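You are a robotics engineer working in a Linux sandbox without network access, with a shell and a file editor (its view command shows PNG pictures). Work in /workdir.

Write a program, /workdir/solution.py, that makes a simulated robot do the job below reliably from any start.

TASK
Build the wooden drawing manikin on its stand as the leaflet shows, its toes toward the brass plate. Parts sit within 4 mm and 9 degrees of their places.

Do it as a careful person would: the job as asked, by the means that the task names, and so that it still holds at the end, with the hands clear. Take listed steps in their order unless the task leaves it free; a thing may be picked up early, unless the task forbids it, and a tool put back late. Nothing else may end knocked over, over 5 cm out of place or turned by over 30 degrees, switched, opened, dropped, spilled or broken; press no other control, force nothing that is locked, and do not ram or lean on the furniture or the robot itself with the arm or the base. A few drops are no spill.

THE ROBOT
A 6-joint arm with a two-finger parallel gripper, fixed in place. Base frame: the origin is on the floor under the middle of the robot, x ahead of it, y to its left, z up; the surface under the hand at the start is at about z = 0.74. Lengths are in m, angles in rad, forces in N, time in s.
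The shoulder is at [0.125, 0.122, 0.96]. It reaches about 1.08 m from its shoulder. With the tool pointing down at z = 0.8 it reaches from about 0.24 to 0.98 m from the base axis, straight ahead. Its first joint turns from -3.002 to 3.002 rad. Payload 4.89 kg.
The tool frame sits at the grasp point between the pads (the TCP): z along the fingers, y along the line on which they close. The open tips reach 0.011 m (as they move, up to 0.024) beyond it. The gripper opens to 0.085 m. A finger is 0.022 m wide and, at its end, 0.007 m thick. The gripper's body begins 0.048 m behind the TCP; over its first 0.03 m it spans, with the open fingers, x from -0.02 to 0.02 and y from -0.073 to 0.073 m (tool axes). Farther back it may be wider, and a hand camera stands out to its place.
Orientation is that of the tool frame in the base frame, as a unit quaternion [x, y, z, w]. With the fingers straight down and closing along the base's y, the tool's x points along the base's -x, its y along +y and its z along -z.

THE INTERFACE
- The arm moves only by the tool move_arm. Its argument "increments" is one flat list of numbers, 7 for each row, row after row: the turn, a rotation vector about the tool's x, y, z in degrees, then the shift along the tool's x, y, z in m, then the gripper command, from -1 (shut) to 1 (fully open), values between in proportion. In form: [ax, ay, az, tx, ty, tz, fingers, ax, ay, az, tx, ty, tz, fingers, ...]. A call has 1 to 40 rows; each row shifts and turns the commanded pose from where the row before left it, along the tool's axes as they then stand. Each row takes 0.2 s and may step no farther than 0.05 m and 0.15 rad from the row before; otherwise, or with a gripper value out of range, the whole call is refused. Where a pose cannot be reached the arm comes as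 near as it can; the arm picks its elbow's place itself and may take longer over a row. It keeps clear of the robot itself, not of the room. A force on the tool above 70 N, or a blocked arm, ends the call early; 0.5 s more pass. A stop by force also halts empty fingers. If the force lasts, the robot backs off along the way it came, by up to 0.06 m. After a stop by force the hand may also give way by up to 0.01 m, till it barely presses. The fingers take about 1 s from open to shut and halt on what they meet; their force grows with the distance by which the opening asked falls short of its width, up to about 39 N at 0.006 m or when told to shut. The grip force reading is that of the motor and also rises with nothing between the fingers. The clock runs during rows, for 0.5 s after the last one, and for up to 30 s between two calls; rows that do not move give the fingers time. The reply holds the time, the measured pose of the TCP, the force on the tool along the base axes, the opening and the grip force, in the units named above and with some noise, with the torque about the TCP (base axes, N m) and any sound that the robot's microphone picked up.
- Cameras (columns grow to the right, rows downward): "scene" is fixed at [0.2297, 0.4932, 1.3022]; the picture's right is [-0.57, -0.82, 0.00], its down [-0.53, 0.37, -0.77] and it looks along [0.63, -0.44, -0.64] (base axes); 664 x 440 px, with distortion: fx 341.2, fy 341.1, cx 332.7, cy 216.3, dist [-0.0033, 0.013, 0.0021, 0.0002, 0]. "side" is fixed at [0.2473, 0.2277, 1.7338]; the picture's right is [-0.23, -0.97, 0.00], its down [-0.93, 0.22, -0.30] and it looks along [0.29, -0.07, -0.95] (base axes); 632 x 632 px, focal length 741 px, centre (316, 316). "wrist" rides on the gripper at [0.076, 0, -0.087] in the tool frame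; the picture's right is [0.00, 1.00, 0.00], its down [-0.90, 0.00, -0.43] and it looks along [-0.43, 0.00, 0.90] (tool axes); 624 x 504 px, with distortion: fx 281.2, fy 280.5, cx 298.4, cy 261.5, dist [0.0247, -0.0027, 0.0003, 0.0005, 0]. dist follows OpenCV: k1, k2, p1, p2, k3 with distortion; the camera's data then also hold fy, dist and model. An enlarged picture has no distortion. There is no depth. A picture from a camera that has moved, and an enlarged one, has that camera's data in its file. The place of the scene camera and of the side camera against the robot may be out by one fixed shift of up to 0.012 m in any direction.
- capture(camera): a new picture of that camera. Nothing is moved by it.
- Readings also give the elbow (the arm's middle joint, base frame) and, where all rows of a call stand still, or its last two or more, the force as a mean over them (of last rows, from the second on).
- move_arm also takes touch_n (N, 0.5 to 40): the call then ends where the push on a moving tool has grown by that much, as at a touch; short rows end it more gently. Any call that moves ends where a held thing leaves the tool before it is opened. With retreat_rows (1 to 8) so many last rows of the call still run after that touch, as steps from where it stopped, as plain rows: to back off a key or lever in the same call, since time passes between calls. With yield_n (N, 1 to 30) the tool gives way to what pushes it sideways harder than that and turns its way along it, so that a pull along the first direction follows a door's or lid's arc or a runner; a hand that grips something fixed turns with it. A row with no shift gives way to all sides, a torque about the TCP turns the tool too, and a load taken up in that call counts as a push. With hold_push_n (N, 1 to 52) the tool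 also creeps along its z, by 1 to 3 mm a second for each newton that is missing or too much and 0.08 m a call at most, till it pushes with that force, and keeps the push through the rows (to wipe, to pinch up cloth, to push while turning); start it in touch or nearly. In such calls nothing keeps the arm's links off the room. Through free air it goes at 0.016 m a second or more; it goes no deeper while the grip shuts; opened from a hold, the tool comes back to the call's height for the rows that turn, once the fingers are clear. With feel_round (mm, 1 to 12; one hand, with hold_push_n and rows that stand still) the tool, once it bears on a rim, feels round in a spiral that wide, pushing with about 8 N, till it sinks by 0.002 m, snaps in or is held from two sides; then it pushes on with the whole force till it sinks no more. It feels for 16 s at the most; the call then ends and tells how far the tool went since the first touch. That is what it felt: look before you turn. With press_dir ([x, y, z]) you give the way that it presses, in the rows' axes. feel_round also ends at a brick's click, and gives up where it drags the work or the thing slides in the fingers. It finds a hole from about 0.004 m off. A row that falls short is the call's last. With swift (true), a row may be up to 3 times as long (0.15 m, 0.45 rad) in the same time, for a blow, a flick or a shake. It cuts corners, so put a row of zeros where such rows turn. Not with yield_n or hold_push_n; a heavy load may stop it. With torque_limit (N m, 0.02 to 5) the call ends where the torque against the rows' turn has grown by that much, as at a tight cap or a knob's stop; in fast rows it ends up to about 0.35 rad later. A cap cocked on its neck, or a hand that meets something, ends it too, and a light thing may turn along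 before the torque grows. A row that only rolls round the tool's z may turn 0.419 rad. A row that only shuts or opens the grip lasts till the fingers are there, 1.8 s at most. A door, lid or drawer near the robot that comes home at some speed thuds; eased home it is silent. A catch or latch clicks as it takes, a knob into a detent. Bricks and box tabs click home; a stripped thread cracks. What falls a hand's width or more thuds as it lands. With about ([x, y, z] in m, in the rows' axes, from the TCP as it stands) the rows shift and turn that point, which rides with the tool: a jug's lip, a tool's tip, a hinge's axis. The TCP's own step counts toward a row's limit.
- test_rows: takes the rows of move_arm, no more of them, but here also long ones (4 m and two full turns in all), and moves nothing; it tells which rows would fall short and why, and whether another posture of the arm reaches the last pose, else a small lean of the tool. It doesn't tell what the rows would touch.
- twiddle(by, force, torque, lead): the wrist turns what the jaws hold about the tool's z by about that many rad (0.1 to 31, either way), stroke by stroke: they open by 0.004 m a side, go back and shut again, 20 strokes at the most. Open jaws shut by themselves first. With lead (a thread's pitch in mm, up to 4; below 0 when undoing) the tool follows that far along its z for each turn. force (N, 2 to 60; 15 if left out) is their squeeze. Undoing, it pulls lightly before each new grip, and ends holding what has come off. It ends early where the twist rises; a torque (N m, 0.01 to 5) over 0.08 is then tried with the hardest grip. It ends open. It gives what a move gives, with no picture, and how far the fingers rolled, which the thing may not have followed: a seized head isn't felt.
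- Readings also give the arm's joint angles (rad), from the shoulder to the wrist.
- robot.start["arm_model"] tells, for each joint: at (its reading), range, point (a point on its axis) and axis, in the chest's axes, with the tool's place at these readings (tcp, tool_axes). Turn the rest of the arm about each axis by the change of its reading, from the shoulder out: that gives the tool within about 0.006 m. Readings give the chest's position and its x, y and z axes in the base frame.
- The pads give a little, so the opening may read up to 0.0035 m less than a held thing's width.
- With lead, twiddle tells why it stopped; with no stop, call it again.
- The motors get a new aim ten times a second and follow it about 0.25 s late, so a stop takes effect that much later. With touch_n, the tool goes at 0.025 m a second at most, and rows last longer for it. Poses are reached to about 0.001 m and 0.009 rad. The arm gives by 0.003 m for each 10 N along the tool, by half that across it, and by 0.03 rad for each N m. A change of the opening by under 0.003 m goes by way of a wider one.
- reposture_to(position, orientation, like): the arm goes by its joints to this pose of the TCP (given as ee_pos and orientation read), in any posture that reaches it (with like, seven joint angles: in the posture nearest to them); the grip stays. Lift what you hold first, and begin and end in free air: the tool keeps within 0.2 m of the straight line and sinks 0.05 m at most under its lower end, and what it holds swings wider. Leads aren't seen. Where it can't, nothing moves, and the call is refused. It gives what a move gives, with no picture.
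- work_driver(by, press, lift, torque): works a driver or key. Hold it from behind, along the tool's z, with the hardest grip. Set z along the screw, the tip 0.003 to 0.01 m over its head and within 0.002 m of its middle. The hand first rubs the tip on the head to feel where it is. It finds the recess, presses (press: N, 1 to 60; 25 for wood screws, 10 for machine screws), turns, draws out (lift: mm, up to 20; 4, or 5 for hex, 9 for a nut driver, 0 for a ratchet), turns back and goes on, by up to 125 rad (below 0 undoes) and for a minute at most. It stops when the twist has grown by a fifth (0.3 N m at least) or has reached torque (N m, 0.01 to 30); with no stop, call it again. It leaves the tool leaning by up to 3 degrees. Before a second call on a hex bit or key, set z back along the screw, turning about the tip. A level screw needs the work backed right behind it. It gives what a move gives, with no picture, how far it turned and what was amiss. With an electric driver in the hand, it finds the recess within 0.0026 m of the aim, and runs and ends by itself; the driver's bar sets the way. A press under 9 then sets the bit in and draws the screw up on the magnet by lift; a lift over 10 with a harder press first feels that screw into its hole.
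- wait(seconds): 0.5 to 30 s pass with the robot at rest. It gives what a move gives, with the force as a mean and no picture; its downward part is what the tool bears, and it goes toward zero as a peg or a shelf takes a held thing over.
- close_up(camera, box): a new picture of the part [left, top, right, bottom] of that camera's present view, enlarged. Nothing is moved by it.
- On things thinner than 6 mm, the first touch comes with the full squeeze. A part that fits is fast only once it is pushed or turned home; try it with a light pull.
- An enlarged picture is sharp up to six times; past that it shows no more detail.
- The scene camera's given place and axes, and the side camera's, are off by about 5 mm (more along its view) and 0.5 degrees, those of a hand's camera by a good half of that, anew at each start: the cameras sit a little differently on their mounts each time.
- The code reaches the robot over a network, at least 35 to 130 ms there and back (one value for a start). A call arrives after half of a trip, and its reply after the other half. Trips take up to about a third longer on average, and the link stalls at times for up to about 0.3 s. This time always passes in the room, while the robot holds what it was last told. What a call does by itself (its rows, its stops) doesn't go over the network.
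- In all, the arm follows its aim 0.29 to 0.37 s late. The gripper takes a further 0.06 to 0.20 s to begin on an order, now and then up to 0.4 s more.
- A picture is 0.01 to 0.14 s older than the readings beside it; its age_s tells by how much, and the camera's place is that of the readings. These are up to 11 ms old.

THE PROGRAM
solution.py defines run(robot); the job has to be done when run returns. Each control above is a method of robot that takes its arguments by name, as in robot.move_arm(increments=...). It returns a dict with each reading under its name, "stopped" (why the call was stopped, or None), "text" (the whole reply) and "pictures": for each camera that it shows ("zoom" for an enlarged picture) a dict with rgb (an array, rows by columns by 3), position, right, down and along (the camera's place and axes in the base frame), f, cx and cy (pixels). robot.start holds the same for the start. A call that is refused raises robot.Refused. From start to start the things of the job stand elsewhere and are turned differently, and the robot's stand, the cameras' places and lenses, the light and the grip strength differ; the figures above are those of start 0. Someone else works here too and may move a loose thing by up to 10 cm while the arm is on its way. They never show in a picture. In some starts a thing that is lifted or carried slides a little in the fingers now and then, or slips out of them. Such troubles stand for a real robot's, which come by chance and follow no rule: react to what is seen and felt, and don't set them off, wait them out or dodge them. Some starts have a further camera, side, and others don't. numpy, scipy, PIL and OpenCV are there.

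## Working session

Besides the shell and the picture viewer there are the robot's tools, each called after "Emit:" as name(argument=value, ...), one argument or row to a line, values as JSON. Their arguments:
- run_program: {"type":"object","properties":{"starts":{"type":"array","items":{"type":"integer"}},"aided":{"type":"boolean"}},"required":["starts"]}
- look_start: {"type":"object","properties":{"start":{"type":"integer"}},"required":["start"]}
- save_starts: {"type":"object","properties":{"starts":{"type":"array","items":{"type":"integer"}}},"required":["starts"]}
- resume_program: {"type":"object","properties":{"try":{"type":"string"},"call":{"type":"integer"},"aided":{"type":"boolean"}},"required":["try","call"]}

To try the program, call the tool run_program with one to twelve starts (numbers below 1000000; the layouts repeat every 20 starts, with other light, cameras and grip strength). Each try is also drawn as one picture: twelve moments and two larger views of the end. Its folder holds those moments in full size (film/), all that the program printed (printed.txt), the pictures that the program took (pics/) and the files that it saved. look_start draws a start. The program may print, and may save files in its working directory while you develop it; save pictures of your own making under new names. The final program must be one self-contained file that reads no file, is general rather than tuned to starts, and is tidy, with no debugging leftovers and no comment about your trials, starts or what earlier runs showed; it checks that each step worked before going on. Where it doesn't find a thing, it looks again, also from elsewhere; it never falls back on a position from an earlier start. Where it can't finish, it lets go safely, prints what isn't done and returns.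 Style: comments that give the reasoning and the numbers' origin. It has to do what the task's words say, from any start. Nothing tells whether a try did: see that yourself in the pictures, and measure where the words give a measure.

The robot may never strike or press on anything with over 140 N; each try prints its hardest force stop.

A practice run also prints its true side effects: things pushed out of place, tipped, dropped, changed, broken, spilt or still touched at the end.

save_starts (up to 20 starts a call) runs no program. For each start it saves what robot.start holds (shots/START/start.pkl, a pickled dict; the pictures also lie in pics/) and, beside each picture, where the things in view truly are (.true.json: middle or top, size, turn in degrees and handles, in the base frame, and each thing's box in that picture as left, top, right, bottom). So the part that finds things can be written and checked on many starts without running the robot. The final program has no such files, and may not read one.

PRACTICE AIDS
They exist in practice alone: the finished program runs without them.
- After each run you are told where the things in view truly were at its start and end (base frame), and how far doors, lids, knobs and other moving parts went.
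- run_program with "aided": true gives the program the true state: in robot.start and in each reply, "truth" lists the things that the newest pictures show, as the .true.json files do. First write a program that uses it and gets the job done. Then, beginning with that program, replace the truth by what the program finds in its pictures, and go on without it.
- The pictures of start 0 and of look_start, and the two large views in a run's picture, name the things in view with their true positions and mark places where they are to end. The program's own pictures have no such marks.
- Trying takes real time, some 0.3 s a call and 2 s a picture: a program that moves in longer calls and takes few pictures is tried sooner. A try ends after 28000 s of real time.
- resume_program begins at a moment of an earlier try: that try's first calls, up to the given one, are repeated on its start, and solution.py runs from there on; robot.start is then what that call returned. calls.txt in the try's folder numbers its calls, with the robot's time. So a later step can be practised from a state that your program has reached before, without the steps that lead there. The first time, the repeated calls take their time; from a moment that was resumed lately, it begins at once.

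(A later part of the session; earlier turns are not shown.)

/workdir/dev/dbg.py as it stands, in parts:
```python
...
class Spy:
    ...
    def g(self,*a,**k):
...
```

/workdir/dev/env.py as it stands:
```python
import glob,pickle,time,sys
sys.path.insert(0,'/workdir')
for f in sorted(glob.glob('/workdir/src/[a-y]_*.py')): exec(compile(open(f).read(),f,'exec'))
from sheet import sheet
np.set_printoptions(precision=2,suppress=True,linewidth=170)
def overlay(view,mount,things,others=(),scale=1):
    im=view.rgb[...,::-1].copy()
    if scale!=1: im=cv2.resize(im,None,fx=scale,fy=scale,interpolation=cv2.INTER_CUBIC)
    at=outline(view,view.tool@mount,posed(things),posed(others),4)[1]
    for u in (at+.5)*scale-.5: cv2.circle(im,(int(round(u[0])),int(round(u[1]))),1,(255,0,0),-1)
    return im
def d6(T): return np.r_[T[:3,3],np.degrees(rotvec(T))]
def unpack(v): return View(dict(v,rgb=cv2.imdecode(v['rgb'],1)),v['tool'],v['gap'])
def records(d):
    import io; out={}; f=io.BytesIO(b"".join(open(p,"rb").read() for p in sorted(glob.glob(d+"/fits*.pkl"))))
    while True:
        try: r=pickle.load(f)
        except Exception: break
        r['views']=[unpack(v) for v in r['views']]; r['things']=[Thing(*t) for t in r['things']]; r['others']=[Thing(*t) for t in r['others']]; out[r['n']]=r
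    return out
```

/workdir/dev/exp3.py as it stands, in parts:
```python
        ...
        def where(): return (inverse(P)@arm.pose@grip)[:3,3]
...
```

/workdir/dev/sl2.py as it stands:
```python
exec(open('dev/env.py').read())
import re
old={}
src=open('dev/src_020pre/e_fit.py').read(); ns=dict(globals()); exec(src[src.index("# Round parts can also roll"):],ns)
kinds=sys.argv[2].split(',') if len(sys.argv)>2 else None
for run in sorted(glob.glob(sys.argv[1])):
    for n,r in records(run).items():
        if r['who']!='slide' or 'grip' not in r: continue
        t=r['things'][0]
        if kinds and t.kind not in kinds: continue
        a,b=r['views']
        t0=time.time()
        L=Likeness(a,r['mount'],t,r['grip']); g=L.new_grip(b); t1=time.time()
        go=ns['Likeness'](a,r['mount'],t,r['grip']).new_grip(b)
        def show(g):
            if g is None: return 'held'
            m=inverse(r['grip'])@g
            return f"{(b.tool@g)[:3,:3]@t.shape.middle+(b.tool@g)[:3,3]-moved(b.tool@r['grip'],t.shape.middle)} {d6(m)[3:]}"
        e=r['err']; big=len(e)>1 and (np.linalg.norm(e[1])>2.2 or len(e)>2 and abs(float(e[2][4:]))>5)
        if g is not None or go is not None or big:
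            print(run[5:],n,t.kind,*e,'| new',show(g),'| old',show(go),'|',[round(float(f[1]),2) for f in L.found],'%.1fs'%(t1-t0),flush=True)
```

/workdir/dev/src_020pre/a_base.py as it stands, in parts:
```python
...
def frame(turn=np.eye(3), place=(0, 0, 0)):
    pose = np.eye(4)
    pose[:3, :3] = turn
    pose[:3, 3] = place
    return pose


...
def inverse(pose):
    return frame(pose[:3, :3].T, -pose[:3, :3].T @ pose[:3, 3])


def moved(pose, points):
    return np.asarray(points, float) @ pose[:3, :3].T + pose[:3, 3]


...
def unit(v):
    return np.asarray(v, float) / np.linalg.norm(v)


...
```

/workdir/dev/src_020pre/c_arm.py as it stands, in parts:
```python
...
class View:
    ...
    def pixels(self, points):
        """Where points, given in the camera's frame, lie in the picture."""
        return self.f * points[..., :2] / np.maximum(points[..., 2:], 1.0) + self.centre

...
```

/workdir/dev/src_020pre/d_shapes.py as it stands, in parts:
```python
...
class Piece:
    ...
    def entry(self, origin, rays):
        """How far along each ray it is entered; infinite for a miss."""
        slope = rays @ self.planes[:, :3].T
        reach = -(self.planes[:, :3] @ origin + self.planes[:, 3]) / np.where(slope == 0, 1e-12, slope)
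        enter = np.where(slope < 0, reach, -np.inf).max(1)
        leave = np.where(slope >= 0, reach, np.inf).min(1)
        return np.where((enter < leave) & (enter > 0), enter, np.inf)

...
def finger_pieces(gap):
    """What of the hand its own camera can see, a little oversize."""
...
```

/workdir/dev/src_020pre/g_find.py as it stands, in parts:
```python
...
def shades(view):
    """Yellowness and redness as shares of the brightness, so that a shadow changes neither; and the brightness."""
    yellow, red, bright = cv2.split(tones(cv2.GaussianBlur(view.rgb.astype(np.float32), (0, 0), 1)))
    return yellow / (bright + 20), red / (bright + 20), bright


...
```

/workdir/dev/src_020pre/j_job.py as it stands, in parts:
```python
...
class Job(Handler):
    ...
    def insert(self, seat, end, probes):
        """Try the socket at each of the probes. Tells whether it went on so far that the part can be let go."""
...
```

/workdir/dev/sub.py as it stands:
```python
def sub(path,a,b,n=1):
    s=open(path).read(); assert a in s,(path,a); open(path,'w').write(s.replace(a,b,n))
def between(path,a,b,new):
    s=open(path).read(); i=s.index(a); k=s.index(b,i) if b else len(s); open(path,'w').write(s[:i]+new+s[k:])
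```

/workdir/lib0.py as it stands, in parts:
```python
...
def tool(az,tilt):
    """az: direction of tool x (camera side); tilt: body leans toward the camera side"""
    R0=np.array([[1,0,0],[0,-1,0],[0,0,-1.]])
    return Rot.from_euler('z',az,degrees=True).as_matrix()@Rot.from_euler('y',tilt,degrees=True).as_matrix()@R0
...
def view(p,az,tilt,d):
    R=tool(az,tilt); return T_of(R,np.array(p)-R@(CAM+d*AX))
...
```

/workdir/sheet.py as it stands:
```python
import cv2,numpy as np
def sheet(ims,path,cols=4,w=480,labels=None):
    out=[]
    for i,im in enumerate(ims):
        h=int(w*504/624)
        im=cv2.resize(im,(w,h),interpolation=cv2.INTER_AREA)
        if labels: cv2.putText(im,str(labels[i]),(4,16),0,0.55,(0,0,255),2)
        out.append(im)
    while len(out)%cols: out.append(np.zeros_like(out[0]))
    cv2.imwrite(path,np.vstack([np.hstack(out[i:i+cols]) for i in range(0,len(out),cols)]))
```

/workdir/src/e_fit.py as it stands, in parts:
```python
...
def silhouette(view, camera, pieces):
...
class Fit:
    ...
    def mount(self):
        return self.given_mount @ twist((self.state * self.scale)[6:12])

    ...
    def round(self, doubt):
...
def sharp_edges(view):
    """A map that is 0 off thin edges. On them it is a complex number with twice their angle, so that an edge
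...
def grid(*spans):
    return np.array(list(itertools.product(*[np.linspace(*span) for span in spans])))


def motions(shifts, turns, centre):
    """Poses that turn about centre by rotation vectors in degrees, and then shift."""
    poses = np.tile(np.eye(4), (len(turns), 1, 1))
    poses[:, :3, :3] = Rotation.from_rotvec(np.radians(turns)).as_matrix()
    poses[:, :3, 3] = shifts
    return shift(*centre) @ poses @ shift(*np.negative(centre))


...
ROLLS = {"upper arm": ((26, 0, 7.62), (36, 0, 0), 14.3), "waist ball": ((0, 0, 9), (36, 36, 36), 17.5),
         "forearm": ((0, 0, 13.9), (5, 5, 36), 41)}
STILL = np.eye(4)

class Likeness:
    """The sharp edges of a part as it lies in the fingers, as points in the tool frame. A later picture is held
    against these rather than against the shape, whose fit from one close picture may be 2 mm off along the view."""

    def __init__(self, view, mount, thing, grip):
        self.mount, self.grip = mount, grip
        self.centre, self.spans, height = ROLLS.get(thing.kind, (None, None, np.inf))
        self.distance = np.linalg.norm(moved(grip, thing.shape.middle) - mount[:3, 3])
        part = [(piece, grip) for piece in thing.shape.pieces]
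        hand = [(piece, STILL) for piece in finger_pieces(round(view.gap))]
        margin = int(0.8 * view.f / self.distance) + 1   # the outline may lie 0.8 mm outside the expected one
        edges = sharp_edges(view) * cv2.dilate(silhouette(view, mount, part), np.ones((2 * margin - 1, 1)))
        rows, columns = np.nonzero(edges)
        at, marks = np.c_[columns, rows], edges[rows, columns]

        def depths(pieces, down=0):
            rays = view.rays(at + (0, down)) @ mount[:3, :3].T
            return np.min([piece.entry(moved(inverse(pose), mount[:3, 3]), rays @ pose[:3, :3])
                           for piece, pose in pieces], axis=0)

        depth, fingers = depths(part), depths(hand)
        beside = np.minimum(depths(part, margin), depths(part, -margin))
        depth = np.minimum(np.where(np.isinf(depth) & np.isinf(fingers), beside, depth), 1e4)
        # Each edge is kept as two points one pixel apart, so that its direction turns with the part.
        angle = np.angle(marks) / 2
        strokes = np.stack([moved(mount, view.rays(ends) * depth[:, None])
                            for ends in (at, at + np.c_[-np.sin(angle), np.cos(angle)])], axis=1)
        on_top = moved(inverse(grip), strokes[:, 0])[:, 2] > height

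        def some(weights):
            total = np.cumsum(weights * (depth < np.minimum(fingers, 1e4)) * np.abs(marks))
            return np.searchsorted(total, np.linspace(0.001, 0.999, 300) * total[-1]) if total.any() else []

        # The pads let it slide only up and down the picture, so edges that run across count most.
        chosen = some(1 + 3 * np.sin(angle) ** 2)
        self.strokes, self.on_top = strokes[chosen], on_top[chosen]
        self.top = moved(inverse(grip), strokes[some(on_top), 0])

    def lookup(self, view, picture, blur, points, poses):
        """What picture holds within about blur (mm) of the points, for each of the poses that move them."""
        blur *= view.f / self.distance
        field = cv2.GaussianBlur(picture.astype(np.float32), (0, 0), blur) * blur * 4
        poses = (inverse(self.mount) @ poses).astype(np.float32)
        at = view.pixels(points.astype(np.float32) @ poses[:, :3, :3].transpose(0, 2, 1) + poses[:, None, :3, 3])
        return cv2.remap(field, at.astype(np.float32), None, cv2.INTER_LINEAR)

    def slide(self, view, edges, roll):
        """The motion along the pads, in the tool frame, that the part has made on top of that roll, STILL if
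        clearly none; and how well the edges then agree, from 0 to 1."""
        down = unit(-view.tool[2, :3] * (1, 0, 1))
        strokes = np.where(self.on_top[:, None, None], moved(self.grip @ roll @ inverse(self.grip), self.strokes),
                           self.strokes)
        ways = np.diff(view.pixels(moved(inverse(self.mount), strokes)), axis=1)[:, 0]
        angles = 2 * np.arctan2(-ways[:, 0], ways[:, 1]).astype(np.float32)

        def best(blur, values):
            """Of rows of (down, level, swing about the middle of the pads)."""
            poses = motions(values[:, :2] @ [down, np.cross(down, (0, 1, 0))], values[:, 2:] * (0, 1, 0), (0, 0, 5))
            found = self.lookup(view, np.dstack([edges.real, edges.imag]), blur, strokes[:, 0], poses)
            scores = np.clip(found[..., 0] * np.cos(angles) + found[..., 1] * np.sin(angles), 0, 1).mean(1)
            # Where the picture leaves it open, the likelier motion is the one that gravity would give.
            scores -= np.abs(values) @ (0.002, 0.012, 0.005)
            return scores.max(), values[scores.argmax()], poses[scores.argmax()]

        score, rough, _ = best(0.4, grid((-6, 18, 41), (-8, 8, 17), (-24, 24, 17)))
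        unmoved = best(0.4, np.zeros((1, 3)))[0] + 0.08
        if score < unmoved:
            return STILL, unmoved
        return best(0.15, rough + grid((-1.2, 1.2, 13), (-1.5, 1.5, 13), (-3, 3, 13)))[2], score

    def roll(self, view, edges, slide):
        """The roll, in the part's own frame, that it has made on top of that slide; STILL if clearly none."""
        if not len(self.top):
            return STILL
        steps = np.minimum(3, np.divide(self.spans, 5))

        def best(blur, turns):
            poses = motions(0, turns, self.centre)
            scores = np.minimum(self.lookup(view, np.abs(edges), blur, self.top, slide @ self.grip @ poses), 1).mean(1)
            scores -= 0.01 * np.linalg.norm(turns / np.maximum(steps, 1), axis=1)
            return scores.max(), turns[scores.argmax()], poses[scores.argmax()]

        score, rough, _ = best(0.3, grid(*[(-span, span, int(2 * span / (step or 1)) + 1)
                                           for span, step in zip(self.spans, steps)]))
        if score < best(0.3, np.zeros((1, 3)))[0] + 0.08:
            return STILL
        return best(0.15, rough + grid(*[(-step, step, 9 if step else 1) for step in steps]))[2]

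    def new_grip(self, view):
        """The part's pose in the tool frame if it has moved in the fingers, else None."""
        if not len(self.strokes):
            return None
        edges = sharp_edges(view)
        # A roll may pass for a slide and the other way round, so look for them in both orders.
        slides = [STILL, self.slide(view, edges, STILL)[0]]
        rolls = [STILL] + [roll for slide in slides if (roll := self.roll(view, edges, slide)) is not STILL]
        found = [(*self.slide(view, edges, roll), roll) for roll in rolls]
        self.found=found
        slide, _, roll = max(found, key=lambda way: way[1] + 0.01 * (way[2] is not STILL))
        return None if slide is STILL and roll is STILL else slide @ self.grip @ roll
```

View /workdir/pics/a.png

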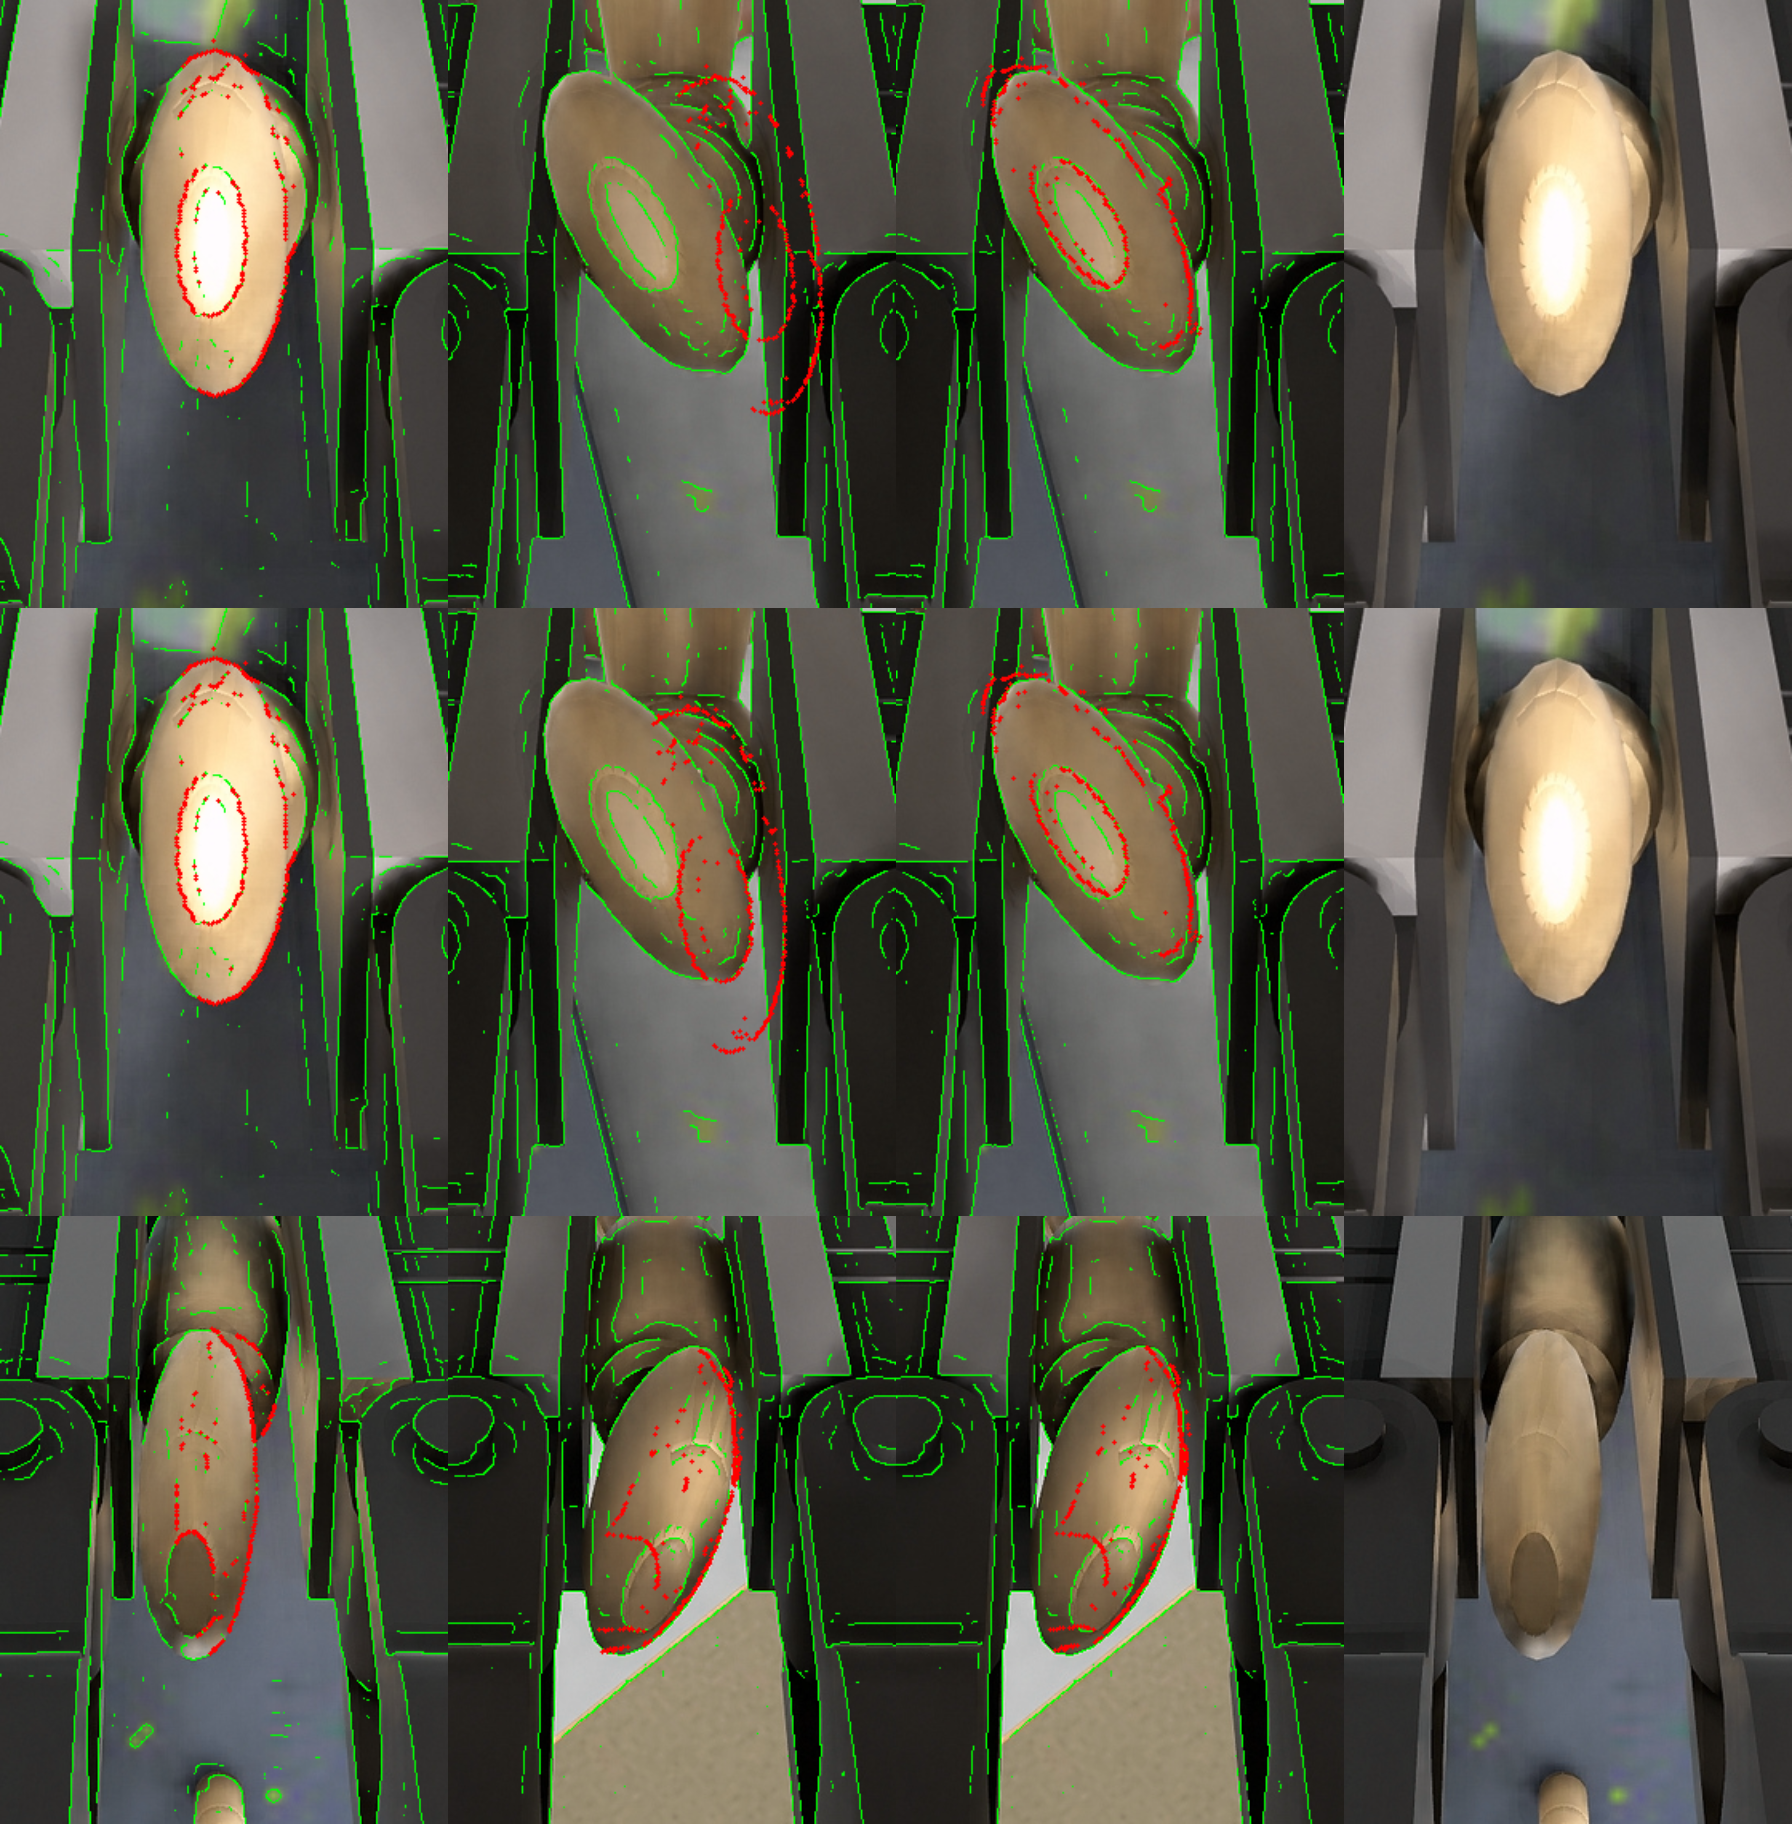

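```bash
cd /workdir; cat > /tmp/e.py <<'E'
import sys; sys.path.insert(0,'dev')
s=open('src/e_fit.py').read()
i=s.index("class Likeness:")
s=s[:i]+'''class Likeness:
    """The sharp edges of a part as it lies in the fingers, as points in the tool frame. A later picture is held
    against these rather than against the shape, whose fit from one close picture may be 2 mm off along the view."""

    def __init__(self, view, mount, thing, grip):
        self.mount, self.grip = mount, grip
        self.centre, self.spans, height = ROLLS.get(thing.kind, (None, None, np.inf))
        self.distance = np.linalg.norm(moved(grip, thing.shape.middle) - mount[:3, 3])
        part = [(piece, grip) for piece in thing.shape.pieces]
        hand = [(piece, STILL) for piece in finger_pieces(round(view.gap))]
        margin = int(MARGIN * view.f / self.distance) + 1   # the outline may lie 0.8 mm outside the expected one
        edges = sharp_edges(view) * cv2.dilate(silhouette(view, mount, part), np.ones((2 * margin - 1,) * 2))
        rows, columns = np.nonzero(edges)
        at, marks = np.c_[columns, rows], edges[rows, columns]

        def depths(pieces, aside=(0, 0)):
            rays = view.rays(at + aside) @ mount[:3, :3].T
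            return np.min([piece.entry(moved(inverse(pose), mount[:3, 3]), rays @ pose[:3, :3])
                           for piece, pose in pieces], axis=0)

        depth, fingers = depths(part), depths(hand)
        beside = np.min([depths(part, aside * margin) for aside in np.array([(0, 1), (0, -1), (1, 0), (-1, 0)])], axis=0)
        depth = np.minimum(np.where(np.isinf(depth) | (beside < depth - 10), beside, depth), 1e4)
        # Each edge is kept as two points one pixel apart, so that its direction turns with the part.
        angle = np.angle(marks) / 2
        strokes = np.stack([moved(mount, view.rays(ends) * depth[:, None])
                            for ends in (at, at + np.c_[-np.sin(angle), np.cos(angle)])])

        def some(weights):
            total = np.cumsum(weights * (depth < np.minimum(fingers, 1e4)) * np.abs(marks))
            return np.searchsorted(total, np.linspace(0.001, 0.999, 300) * total[-1]) if total.any() else []

        # The pads let it slide only up and down the picture, so edges that run across count most.
        on_top, chosen = moved(inverse(grip), strokes[0])[:, 2] > height, some(1 + 3 * np.sin(angle) ** 2)
        self.strokes, self.on_top, self.top = strokes[:, chosen], on_top[chosen], strokes[:, some(on_top)]

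    def agreement(self, view, edges, blur, strokes, poses):
        """For each of the poses that move the strokes: the share that then lie within about blur (mm) of a like edge."""
        blur *= view.f / self.distance
        field = cv2.GaussianBlur(np.dstack([edges.real, edges.imag]).astype(np.float32), (0, 0), blur) * blur * 4
        scores = []
        for some in np.array_split(inverse(self.mount) @ poses, len(poses) // 1000 + 1):
            starts, ends = view.pixels(strokes[:, None] @ some[:, :3, :3].transpose(0, 2, 1) + some[:, None, :3, 3])
            found = cv2.remap(field, starts.astype(np.float32), None, cv2.INTER_LINEAR)
            x, y = (ends - starts).transpose(2, 0, 1)
            alike = (found[..., 0] * (y * y - x * x) - found[..., 1] * 2 * x * y) / (x * x + y * y)
            scores.append(np.clip(alike, 0, 1).mean(1))
        return np.concatenate(scores)

    def slide(self, view, edges, roll):
        """The motion along the pads that the part has made on top of that roll, STILL if clearly none; and its score."""
        down = unit(-view.tool[2, :3] * (1, 0, 1))
        strokes = np.where(self.on_top[:, None], moved(roll, self.strokes), self.strokes)

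        def best(blur, values):
            """Of rows of (down, level, swing about the middle of the pads)."""
            poses = motions(values[:, :2] @ [down, np.cross(down, (0, 1, 0))], values[:, 2:] * (0, 1, 0), (0, 0, 5))
            # Where the picture leaves it open, the likelier motion is the one that gravity would give.
            scores = self.agreement(view, edges, blur, strokes, poses) - np.abs(values) @ (0.002, 0.012, 0.005)
            return scores.max(), values[scores.argmax()], poses[scores.argmax()]

        score, rough, _ = best(0.4, grid((-6, 18, 41), (-8, 8, 17), (-24, 24, 17)))
        unmoved = best(0.4, np.zeros((1, 3)))[0] + 0.08
        if score < unmoved:
            return STILL, unmoved
        return best(0.15, rough + grid((-1.2, 1.2, 13), (-1.5, 1.5, 13), (-3, 3, 13)))[2], score

    def roll(self, view, edges, slide):
        """The roll that it has made on top of that slide, STILL if clearly none."""
        steps = np.minimum(3, np.divide(self.spans, 5))

        def best(blur, turns):
            poses = self.grip @ motions(0, turns, self.centre) @ inverse(self.grip)
            scores = self.agreement(view, edges, blur, self.top, slide @ poses)
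            scores -= 0.01 * np.linalg.norm(turns / np.maximum(steps, 1), axis=1)
            return scores.max(), turns[scores.argmax()], poses[scores.argmax()]

        score, rough, _ = best(0.3, grid(*[(-span, span, int(2 * span / (step or 1)) + 1)
                                           for span, step in zip(self.spans, steps)]))
        if score < best(0.3, np.zeros((1, 3)))[0] + 0.08:
            return STILL
        return best(0.15, rough + grid(*[(-step, step, 9 if step else 1) for step in steps]))[2]

    def new_grip(self, view):
        """The part's pose in the tool frame if it has moved in the fingers, else None."""
        if not self.strokes.size:
            return None
        edges = sharp_edges(view)
        found = [(*self.slide(view, edges, STILL), STILL)]
        # A roll may pass for a slide and the other way round, so look for them in both orders.
        for slide in [found[0][0]] + [STILL] * (found[0][0] is not STILL) if self.top.size else []:
            if (roll := self.roll(view, edges, slide)) is not STILL:
                found.append((*self.slide(view, edges, roll), roll))
        self.found=found
        slide, _, roll = max(found, key=lambda way: way[1] + 0.01 * (way[2] is not STILL))
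        return None if slide is STILL and roll is STILL else slide @ roll @ self.grip
MARGIN=0.8
'''
s=s.replace('(5, 5, 36), 41)','(5, 5, 45), 41)')
open('src/e_fit.py','w').write(s)
E
python3 /tmp/e.py
(python3 dev/sl2.py 'runs/019_start1[01][0459]' > /tmp/s1.txt 2>&1 &  python3 dev/sl2.py 'runs/018_*'  > /tmp/s2.txt 2>&1; python3 dev/sl2.py 'runs/019_start116' >>/tmp/s2.txt; wait); cat /tmp/s1.txt /tmp/s2.txt | sed 's/  */ /g' | cut -c1-200
```

```text
019_start100 30 foot T [ 1. -1. -0.3] | new [ 0.24 -1.18 -1.84] [-0. -0.5 0. ] | old [-0.05 0.25 -2.2 ] [0. 0. 0.] | [0.39] 0.6s
019_start100 32 foot T [ 1. -1.1 1.9] | new held | old held | [0.95] 0.6s
019_start100 34 foot T [ 1.1 -1. 2.1] | new held | old held | [0.82] 0.5s
019_start100 37 foot T [ 1. -0.3 2.4] | new held | old held | [0.73] 0.6s
019_start100 39 foot T [ 1.2 -0.7 2. ] | new held | old held | [0.8] 0.6s
019_start100 41 foot T [ 3.1 -2.8 1. ] | new held | old held | [0.59] 0.7s
019_start100 50 foot T [ 0.4 -0.2 -1. ] | new [-0.14 0.23 -1. ] [-0. -2. 0.] | old [-0.14 0.23 -1. ] [-0. -2. 0.] | [0.73] 0.7s
019_start100 232 forearm T [-0.1 0.4 1.9] yaw -25.7 | new [-0.9 0.19 0.01] [-1.12 -2.25 -9.77] | old [ 0.04 -0.03 4.2 ] [-0. -2. -0.] | [0.44, 0.47, 0.5] 2.5s
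019_start100 234 forearm T [-0.1 0.8 -1.8] yaw -24.8 | new held | old held | [0.72] 0.9s
019_start100 236 forearm T [-0.5 1.2 -1.3] yaw -21.8 | new [-0.6 0.49 -0.4 ] [-0. -1. -0.] | old [-0.6 0.49 -0.4 ] [-0. -1. -0.] | [0.6] 1.2s
019_start105 34 foot T [1. 1.8 1.4] | new held | old held | [0.86] 0.7s
019_start105 36 foot T [1.3 2.1 1.5] | new held | old held | [0.76] 0.5s
019_start114 105 shin T [-0.3 -0.3 -0.9] | new [ 0.04 -0.5 -0.4 ] [0. 0. 0.] | old [ 0.04 -0.5 -0.4 ] [0. 0. 0.] | [0.59] 0.9s
019_start114 119 shin T [-0.3 0. -0.2] | new held | old [ 0.02 -0.19 -0.27] [ 0.48 -0.13 -0. ] | [0.86] 0.8s
019_start114 121 shin T [ 0.5 -0.4 -0.4] | new [ 0. -0. -0.4] [0. 0. 0.] | old [ 0. -0. -0.4] [0. 0. 0.] | [0.63] 0.8s
019_start114 201 head T [-0.7 0.4 0.2] | new [ 0.02 -0.06 -0.56] [-1.5 0. -0. ] | old [ 0.07 -0.26 -0.79] [-0.5 0. -0. ] | [0.74] 0.8s
019_start114 224 upper arm T [-0.4 -0.4 1.7] yaw -0.0 | new [-0.26 -0.15 1.12] [ 0. 4.5 -0. ] | old [-0.26 -0.15 1.12] [ 0. 4.5 -0. ] | [0.59] 0.9s
019_start119 72 shin T [ 0.1 -0.2 2.2] | new [-0.17 -0.2 2.01] [-1.06 1.06 -0. ] | old [-0.17 -0.2 2.01] [-1.06 1.06 -0. ] | [0.54] 0.7s
019_start119 161 upper arm T [ 0.6 -0.8 0.2] yaw 0.1 | new [ 0.83 -0.7 -0.13] [-13.5 -0. -0. ] | old [ 0.79 -0.66 -0.12] [-12.75 -0. 0. ] | [0.58, 0.7] 1.5s
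019_start119 179 upper arm T [1.4 0.4 2. ] yaw -0.1 | new [-0.22 -1.56 3.34] [10.5 0.5 -0.05] | old [-0.17 -1.6 3.33] [11.25 0.5 -0.05] | [0.39, 0.53] 1.3s
019_start119 181 upper arm T [ 1.6 1.2 -2. ] yaw -0.3 | new held | old held | [0.84] 0.9s
019_start119 183 upper arm T [ 1.7 1.1 -1.2] yaw -0.4 | new held | old held | [0.82] 1.0s
019_start119 185 upper arm T [ 1.7 0.9 -2.2] yaw -0.4 | new held | old held | [0.73] 0.5s
019_start119 236 forearm T [2.1 0.3 0.5] yaw 29.7 | new [ 0.22 -0.46 0. ] [ 1.25 -1. 28.5 ] | old held | [0.36, 0.48, 0.69] 1.7s
019_start119 238 forearm T [1.2 0.3 0.7] yaw 29.7 | new [ 0.22 -0.46 0. ] [ 1.25 -1. 28.5 ] | old held | [0.4, 0.69] 1.2s
018_start12 26 foot T [-0.3 -0.4 -3.2] | new [-0.1 -0.05 -3.19] [ 0. 2. -0.] | old [ 0.04 -0.01 -3.4 ] [ 0. 1.5 -0. ] | [0.65] 0.6s
018_start12 68 thigh T [-0.1 -0.1 2.1] | new [-0.19 0.15 2.61] [-0.48 -0.13 -0. ] | old [-0.19 0.15 2.61] [-0.97 -0.26 0. ] | [0.6] 0.6s
018_start16 85 head T [-0.5 -0.4 0.4] | new [-0. 0.13 -0.23] [-1.5 0. -0. ] | old [ 0.01 -0.29 -0.81] [-0.5 0. -0. ] | [0.8] 0.5s
018_start17 24 foot T [ 0.9 0. -1.3] | new [-0.3 -0.25 -0.62] [ 0. 0.5 -0. ] | old [-0.3 -0.25 -0.62] [ 0. 0.5 -0. ] | [0.69] 0.7s
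018_start17 77 chest T [ 0.1 -0.3 -7.9] yaw -0.3 | new [-0.02 0.02 -7.6 ] [0. 0. 0.] | old [-0.02 0.02 -7.6 ] [0. 0. 0.] | [0.66] 1.1s
018_start3 86 head T [-0.5 -0.3 0.1] | new [ 0.14 -0.23 -0.8 ] [-0.5 0. -0. ] | old [ 0.14 -0.23 -0.8 ] [-0.5 0. -0. ] | [0.68] 0.6s
019_start116 109 thigh T [ 0.7 -0.3 0.3] | new [5.47 3.44 2.37] [-14.01 3.75 -0. ] | old [ 5.49 3.47 -1.43] [-12.07 3.24 -0. ] | [0.14] 0.6s
```

```bash
cd /workdir; grep -B3 -A6 "fit109 " runs/019_start116/log.txt | cut -c1-200; cat > /tmp/v.py <<'E'
exec(open('dev/env.py').read())
ims=[]
for run,ns in (('019_start116',(109,)),('019_start100',(232,))):
    R=records('runs/'+run)
    for n in ns:
        r=R[n]; a,b=r['views']; t=r['things'][0]
        L=Likeness(a,r['mount'],t,r['grip']); g=L.new_grip(b)
        def draw(v,g):
            im=v.rgb[...,::-1].copy(); e=np.abs(sharp_edges(v)); im[e>0.2]=(0,255,0)
            for u in v.pixels(moved(inverse(r['mount'])@g@inverse(r['grip']),L.top[0] if L.top.size else L.strokes[0])): cv2.circle(im,(int(u[0]),int(u[1])),1,(0,0,255),-1)
            return cv2.resize(im[20:500,150:470],None,fx=1.5,fy=1.5)
        ims+=[draw(a,r['grip']),draw(b,g)]
        if not L.top.size: continue
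        sc=[]
        e=sharp_edges(b)
        for z in range(-36,13,3):
            turns=grid((-7,7,15),(-7,7,15),(z,z,1)); poses=r['grip']@motions(0,turns,L.centre)@inverse(r['grip'])
            s=L.agreement(b,e,0.3,L.top,poses); sc.append((z,round(float(s.max()),2),turns[s.argmax()][:2].tolist()))
        print(sc)
cv2.imwrite('pics/a.png',np.hstack(ims))
E
python3 /tmp/v.py
```

```text
[1199 #557] fit108 stand_has_moved stand [0.1  0.22 0.   0.   0.   0.09] match 0.94 157
[1201 #558]        feel [-0.82  0.5  12.78] F [-0.04  0.17  0.19]  
[1205 #559]        feel [-0.38 -0.11 -0.42] F [-0.26  0.52  0.3 ] TOUCH 
[1207 #560] fit109 SLID thigh gap 23.4 T [ 0.7 -0.3  0.3] by [5.48 3.46 0.17] turn [  0.  -13.5  -0. ] T [-4.8 -3.7  0.1]
[1207 #560] insert -> True calls 3 [-2.07 -0.12  0.74]
[1211 #561]        fingers let_go place gap 33.0 F [0.1, -0.2, 0.6] z 0.8782  
[1215 #563] fit110 check_seat thigh [-0.3  -0.26  0.68 -0.32  0.08 -0.04] match 0.98 100 T [ 0.8  0.2 -0.8]
[1215 #563] home thigh [-0.3 -0.3  0.7 -0.3  0.1 -0. ]
[1215 #563] ===== pelvis
[1216 #563] take pelvis [ 489. -380.  754.] lean 0 cost 6 w 32.2 pitch 20 com [-1.  0. 17.]
[(-36, 0.36, [1.0, 5.0]), (-33, 0.36, [1.0, 7.0]), (-30, 0.41, [0.0, 3.0]), (-27, 0.46, [0.0, 2.0]), (-24, 0.48, [0.0, 2.0]), (-21, 0.4, [-2.0, 2.0]), (-18, 0.42, [-5.0, -2.0]), (-15, 0.48, [-1.0, 0.0]), (-12, 0.49, [-1.0, 0.0]), (-9, 0.47, [-2.0, 1.0]), (-6, 0.45, [-2.0, 0.0]), (-3, 0.42, [-2.0, -2.0]), (0, 0.46, [-4.0, -7.0]), (3, 0.41, [-3.0, -1.0]), (6, 0.39, [-5.0, -7.0]), (9, 0.42, [-4.0, -1.0]), (12, 0.36, [6.0, -2.0])]
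```

View /workdir/pics/a.png

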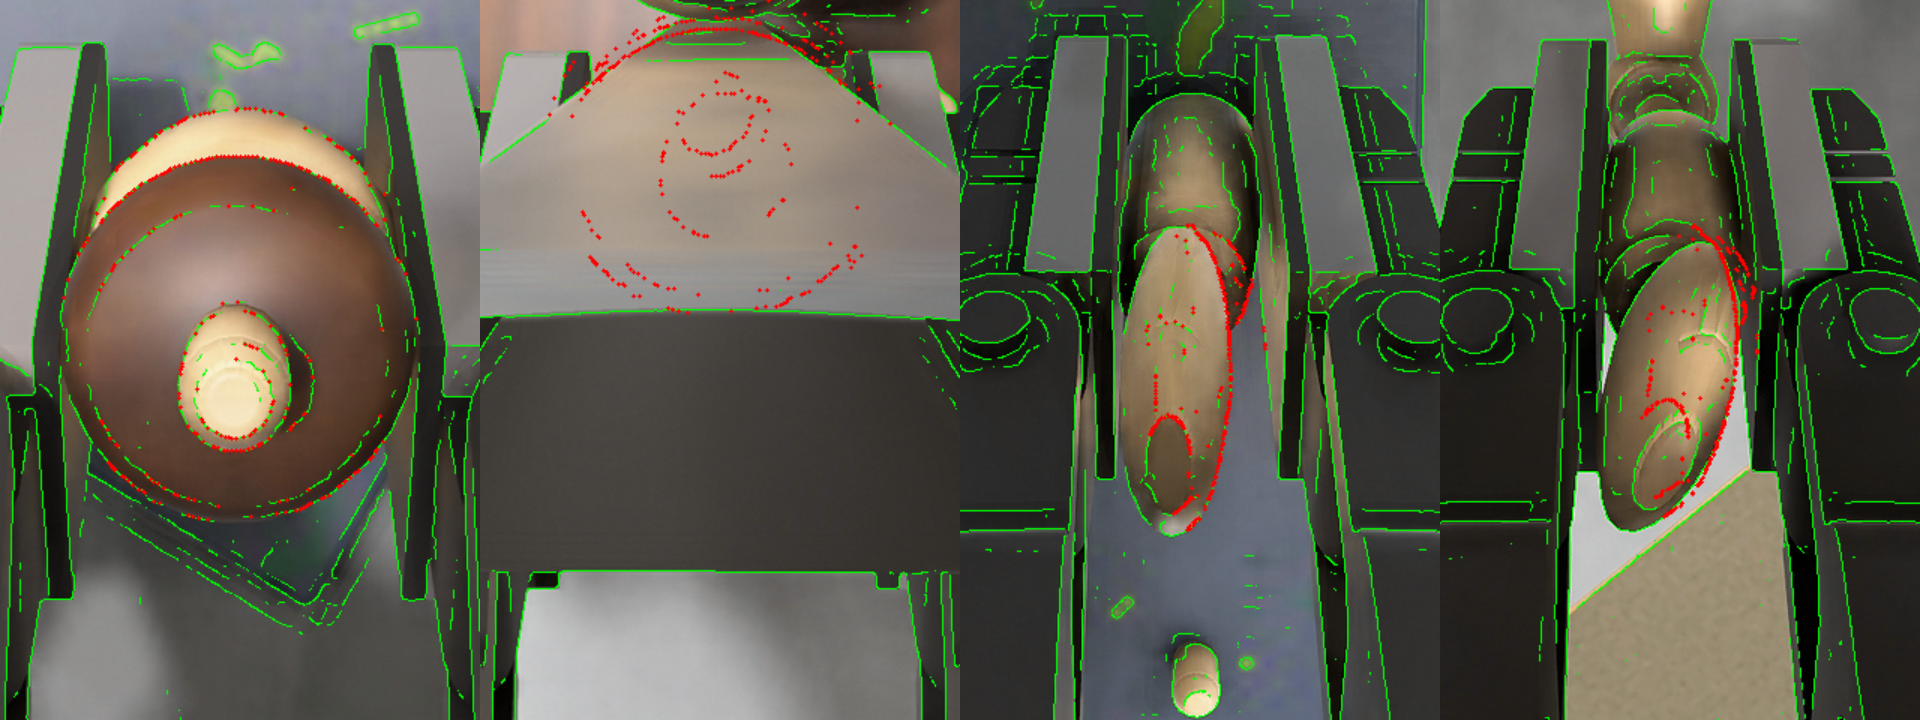

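```bash
cd /workdir; cat > /tmp/e.py <<'E'
import sys; sys.path.insert(0,'dev')
from sub import *
p='src/e_fit.py'
sub(p,'''        margin = int(MARGIN * view.f / self.distance) + 1   # the outline may lie 0.8 mm outside the expected one
        edges = sharp_edges(view) * cv2.dilate(silhouette(view, mount, part), np.ones((2 * margin - 1,) * 2))
''','''        # The outline may lie 0.8 mm outside the expected one; sideways more, if the part has rocked as the pads shut.
        margins = np.ceil(np.array([2.5 if thing.kind == "forearm" else 0.8, 0.8]) * view.f / self.distance).astype(int)
        yellow, red, _ = shades(view)
        wood = cv2.dilate(((yellow > 0.05) | (red - yellow > 0.15)).astype(np.uint8), np.ones((7, 7)))
        edges = sharp_edges(view) * wood * cv2.dilate(silhouette(view, mount, part), np.ones(2 * margins[::-1] - 1))
''')
sub(p,'''        beside = np.min([depths(part, aside * margin) for aside in np.array([(0, 1), (0, -1), (1, 0), (-1, 0)])], axis=0)
''','''        beside = np.min([depths(part, aside * margins) for aside in grid((-1, 1, 3), (-1, 1, 3))], axis=0)
''')
sub(p,"        if score < unmoved:\n","        if score < max(unmoved, 0.3):   # below 0.3, something hides the part\n")
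sub(p,"MARGIN=0.8\n","")
E
python3 /tmp/e.py
(python3 dev/sl2.py 'runs/019_start1[01][0459]' > /tmp/s1.txt 2>&1 &  python3 dev/sl2.py 'runs/018_*'  > /tmp/s2.txt 2>&1; python3 dev/sl2.py 'runs/019_start116' >>/tmp/s2.txt; wait); cat /tmp/s1.txt /tmp/s2.txt | sed 's/  */ /g' | grep -v "new held | old held" | cut -c1-200
```

```text
019_start100 30 foot T [ 1. -1. -0.3] | new [ 0.1 -0.49 -2. ] [0. 0. 0.] | old [-0.05 0.25 -2.2 ] [0. 0. 0.] | [0.38] 0.7s
019_start100 50 foot T [ 0.4 -0.2 -1. ] | new [-0.14 0.23 -1. ] [-0. -2. 0.] | old [-0.14 0.23 -1. ] [-0. -2. 0.] | [0.76] 0.8s
019_start100 206 upper arm T [ 0.1 -1.6 -1.1] yaw 0.3 | new [-0.62 -0.98 -0.92] [-14.25 0.99 0.12] | old held | [0.4, 0.53] 1.3s
019_start100 232 forearm T [-0.1 0.4 1.9] yaw -25.7 | new held | old [ 0.04 -0.03 4.2 ] [-0. -2. -0.] | [0.47] 1.0s
019_start100 236 forearm T [-0.5 1.2 -1.3] yaw -21.8 | new held | old [-0.6 0.49 -0.4 ] [-0. -1. -0.] | [0.62] 0.9s
019_start114 105 shin T [-0.3 -0.3 -0.9] | new [ 0.04 -0.5 -0.4 ] [0. 0. 0.] | old [ 0.04 -0.5 -0.4 ] [0. 0. 0.] | [0.58] 0.7s
019_start114 119 shin T [-0.3 0. -0.2] | new held | old [ 0.02 -0.19 -0.27] [ 0.48 -0.13 -0. ] | [0.86] 0.6s
019_start114 121 shin T [ 0.5 -0.4 -0.4] | new [ 0. -0. -0.4] [0. 0. 0.] | old [ 0. -0. -0.4] [0. 0. 0.] | [0.62] 0.7s
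019_start114 201 head T [-0.7 0.4 0.2] | new held | old [ 0.07 -0.26 -0.79] [-0.5 0. -0. ] | [0.68] 0.7s
019_start114 224 upper arm T [-0.4 -0.4 1.7] yaw -0.0 | new [-0.26 -0.15 1.12] [ 0. 4.5 -0. ] | old [-0.26 -0.15 1.12] [ 0. 4.5 -0. ] | [0.59] 0.8s
019_start119 72 shin T [ 0.1 -0.2 2.2] | new [-0.17 -0.2 2.01] [-1.06 1.06 -0. ] | old [-0.17 -0.2 2.01] [-1.06 1.06 -0. ] | [0.52] 0.5s
019_start119 161 upper arm T [ 0.6 -0.8 0.2] yaw 0.1 | new [ 0.7 -0.59 -0.09] [-11.25 -0. -0. ] | old [ 0.79 -0.66 -0.12] [-12.75 -0. 0. ] | [0.56, 0.68] 1.0s
019_start119 179 upper arm T [1.4 0.4 2. ] yaw -0.1 | new [-0.22 -1.56 3.34] [10.5 0.5 -0.05] | old [-0.17 -1.6 3.33] [11.25 0.5 -0.05] | [0.41, 0.52] 1.5s
019_start119 236 forearm T [2.1 0.3 0.5] yaw 29.7 | new [-0.08 -0.14 0.01] [ 0. -0.5 22.5] | old held | [0.42, 0.52] 1.3s
019_start119 238 forearm T [1.2 0.3 0.7] yaw 29.7 | new [ 0.08 0.14 -0.01] [-0. 0.5 18.75] | old held | [0.44, 0.45] 1.2s
018_start12 26 foot T [-0.3 -0.4 -3.2] | new [-0.43 -0.17 -2.8 ] [ 0. 1.5 -0. ] | old [ 0.04 -0.01 -3.4 ] [ 0. 1.5 -0. ] | [0.66] 0.8s
018_start12 68 thigh T [-0.1 -0.1 2.1] | new [-0.19 0.15 2.61] [-0.48 -0.13 -0. ] | old [-0.19 0.15 2.61] [-0.97 -0.26 0. ] | [0.57] 0.7s
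018_start16 85 head T [-0.5 -0.4 0.4] | new held | old [ 0.01 -0.29 -0.81] [-0.5 0. -0. ] | [0.82] 0.6s
018_start17 24 foot T [ 0.9 0. -1.3] | new [-0.3 -0.25 -0.62] [ 0. 0.5 -0. ] | old [-0.3 -0.25 -0.62] [ 0. 0.5 -0. ] | [0.69] 0.8s
018_start17 77 chest T [ 0.1 -0.3 -7.9] yaw -0.3 | new [-0.02 0.02 -7.6 ] [0. 0. 0.] | old [-0.02 0.02 -7.6 ] [0. 0. 0.] | [0.62] 1.0s
018_start3 86 head T [-0.5 -0.3 0.1] | new held | old [ 0.14 -0.23 -0.8 ] [-0.5 0. -0. ] | [0.67] 0.6s
019_start116 109 thigh T [ 0.7 -0.3 0.3] | new held | old [ 5.49 3.47 -1.43] [-12.07 3.24 -0. ] | [0.09] 0.6s
```

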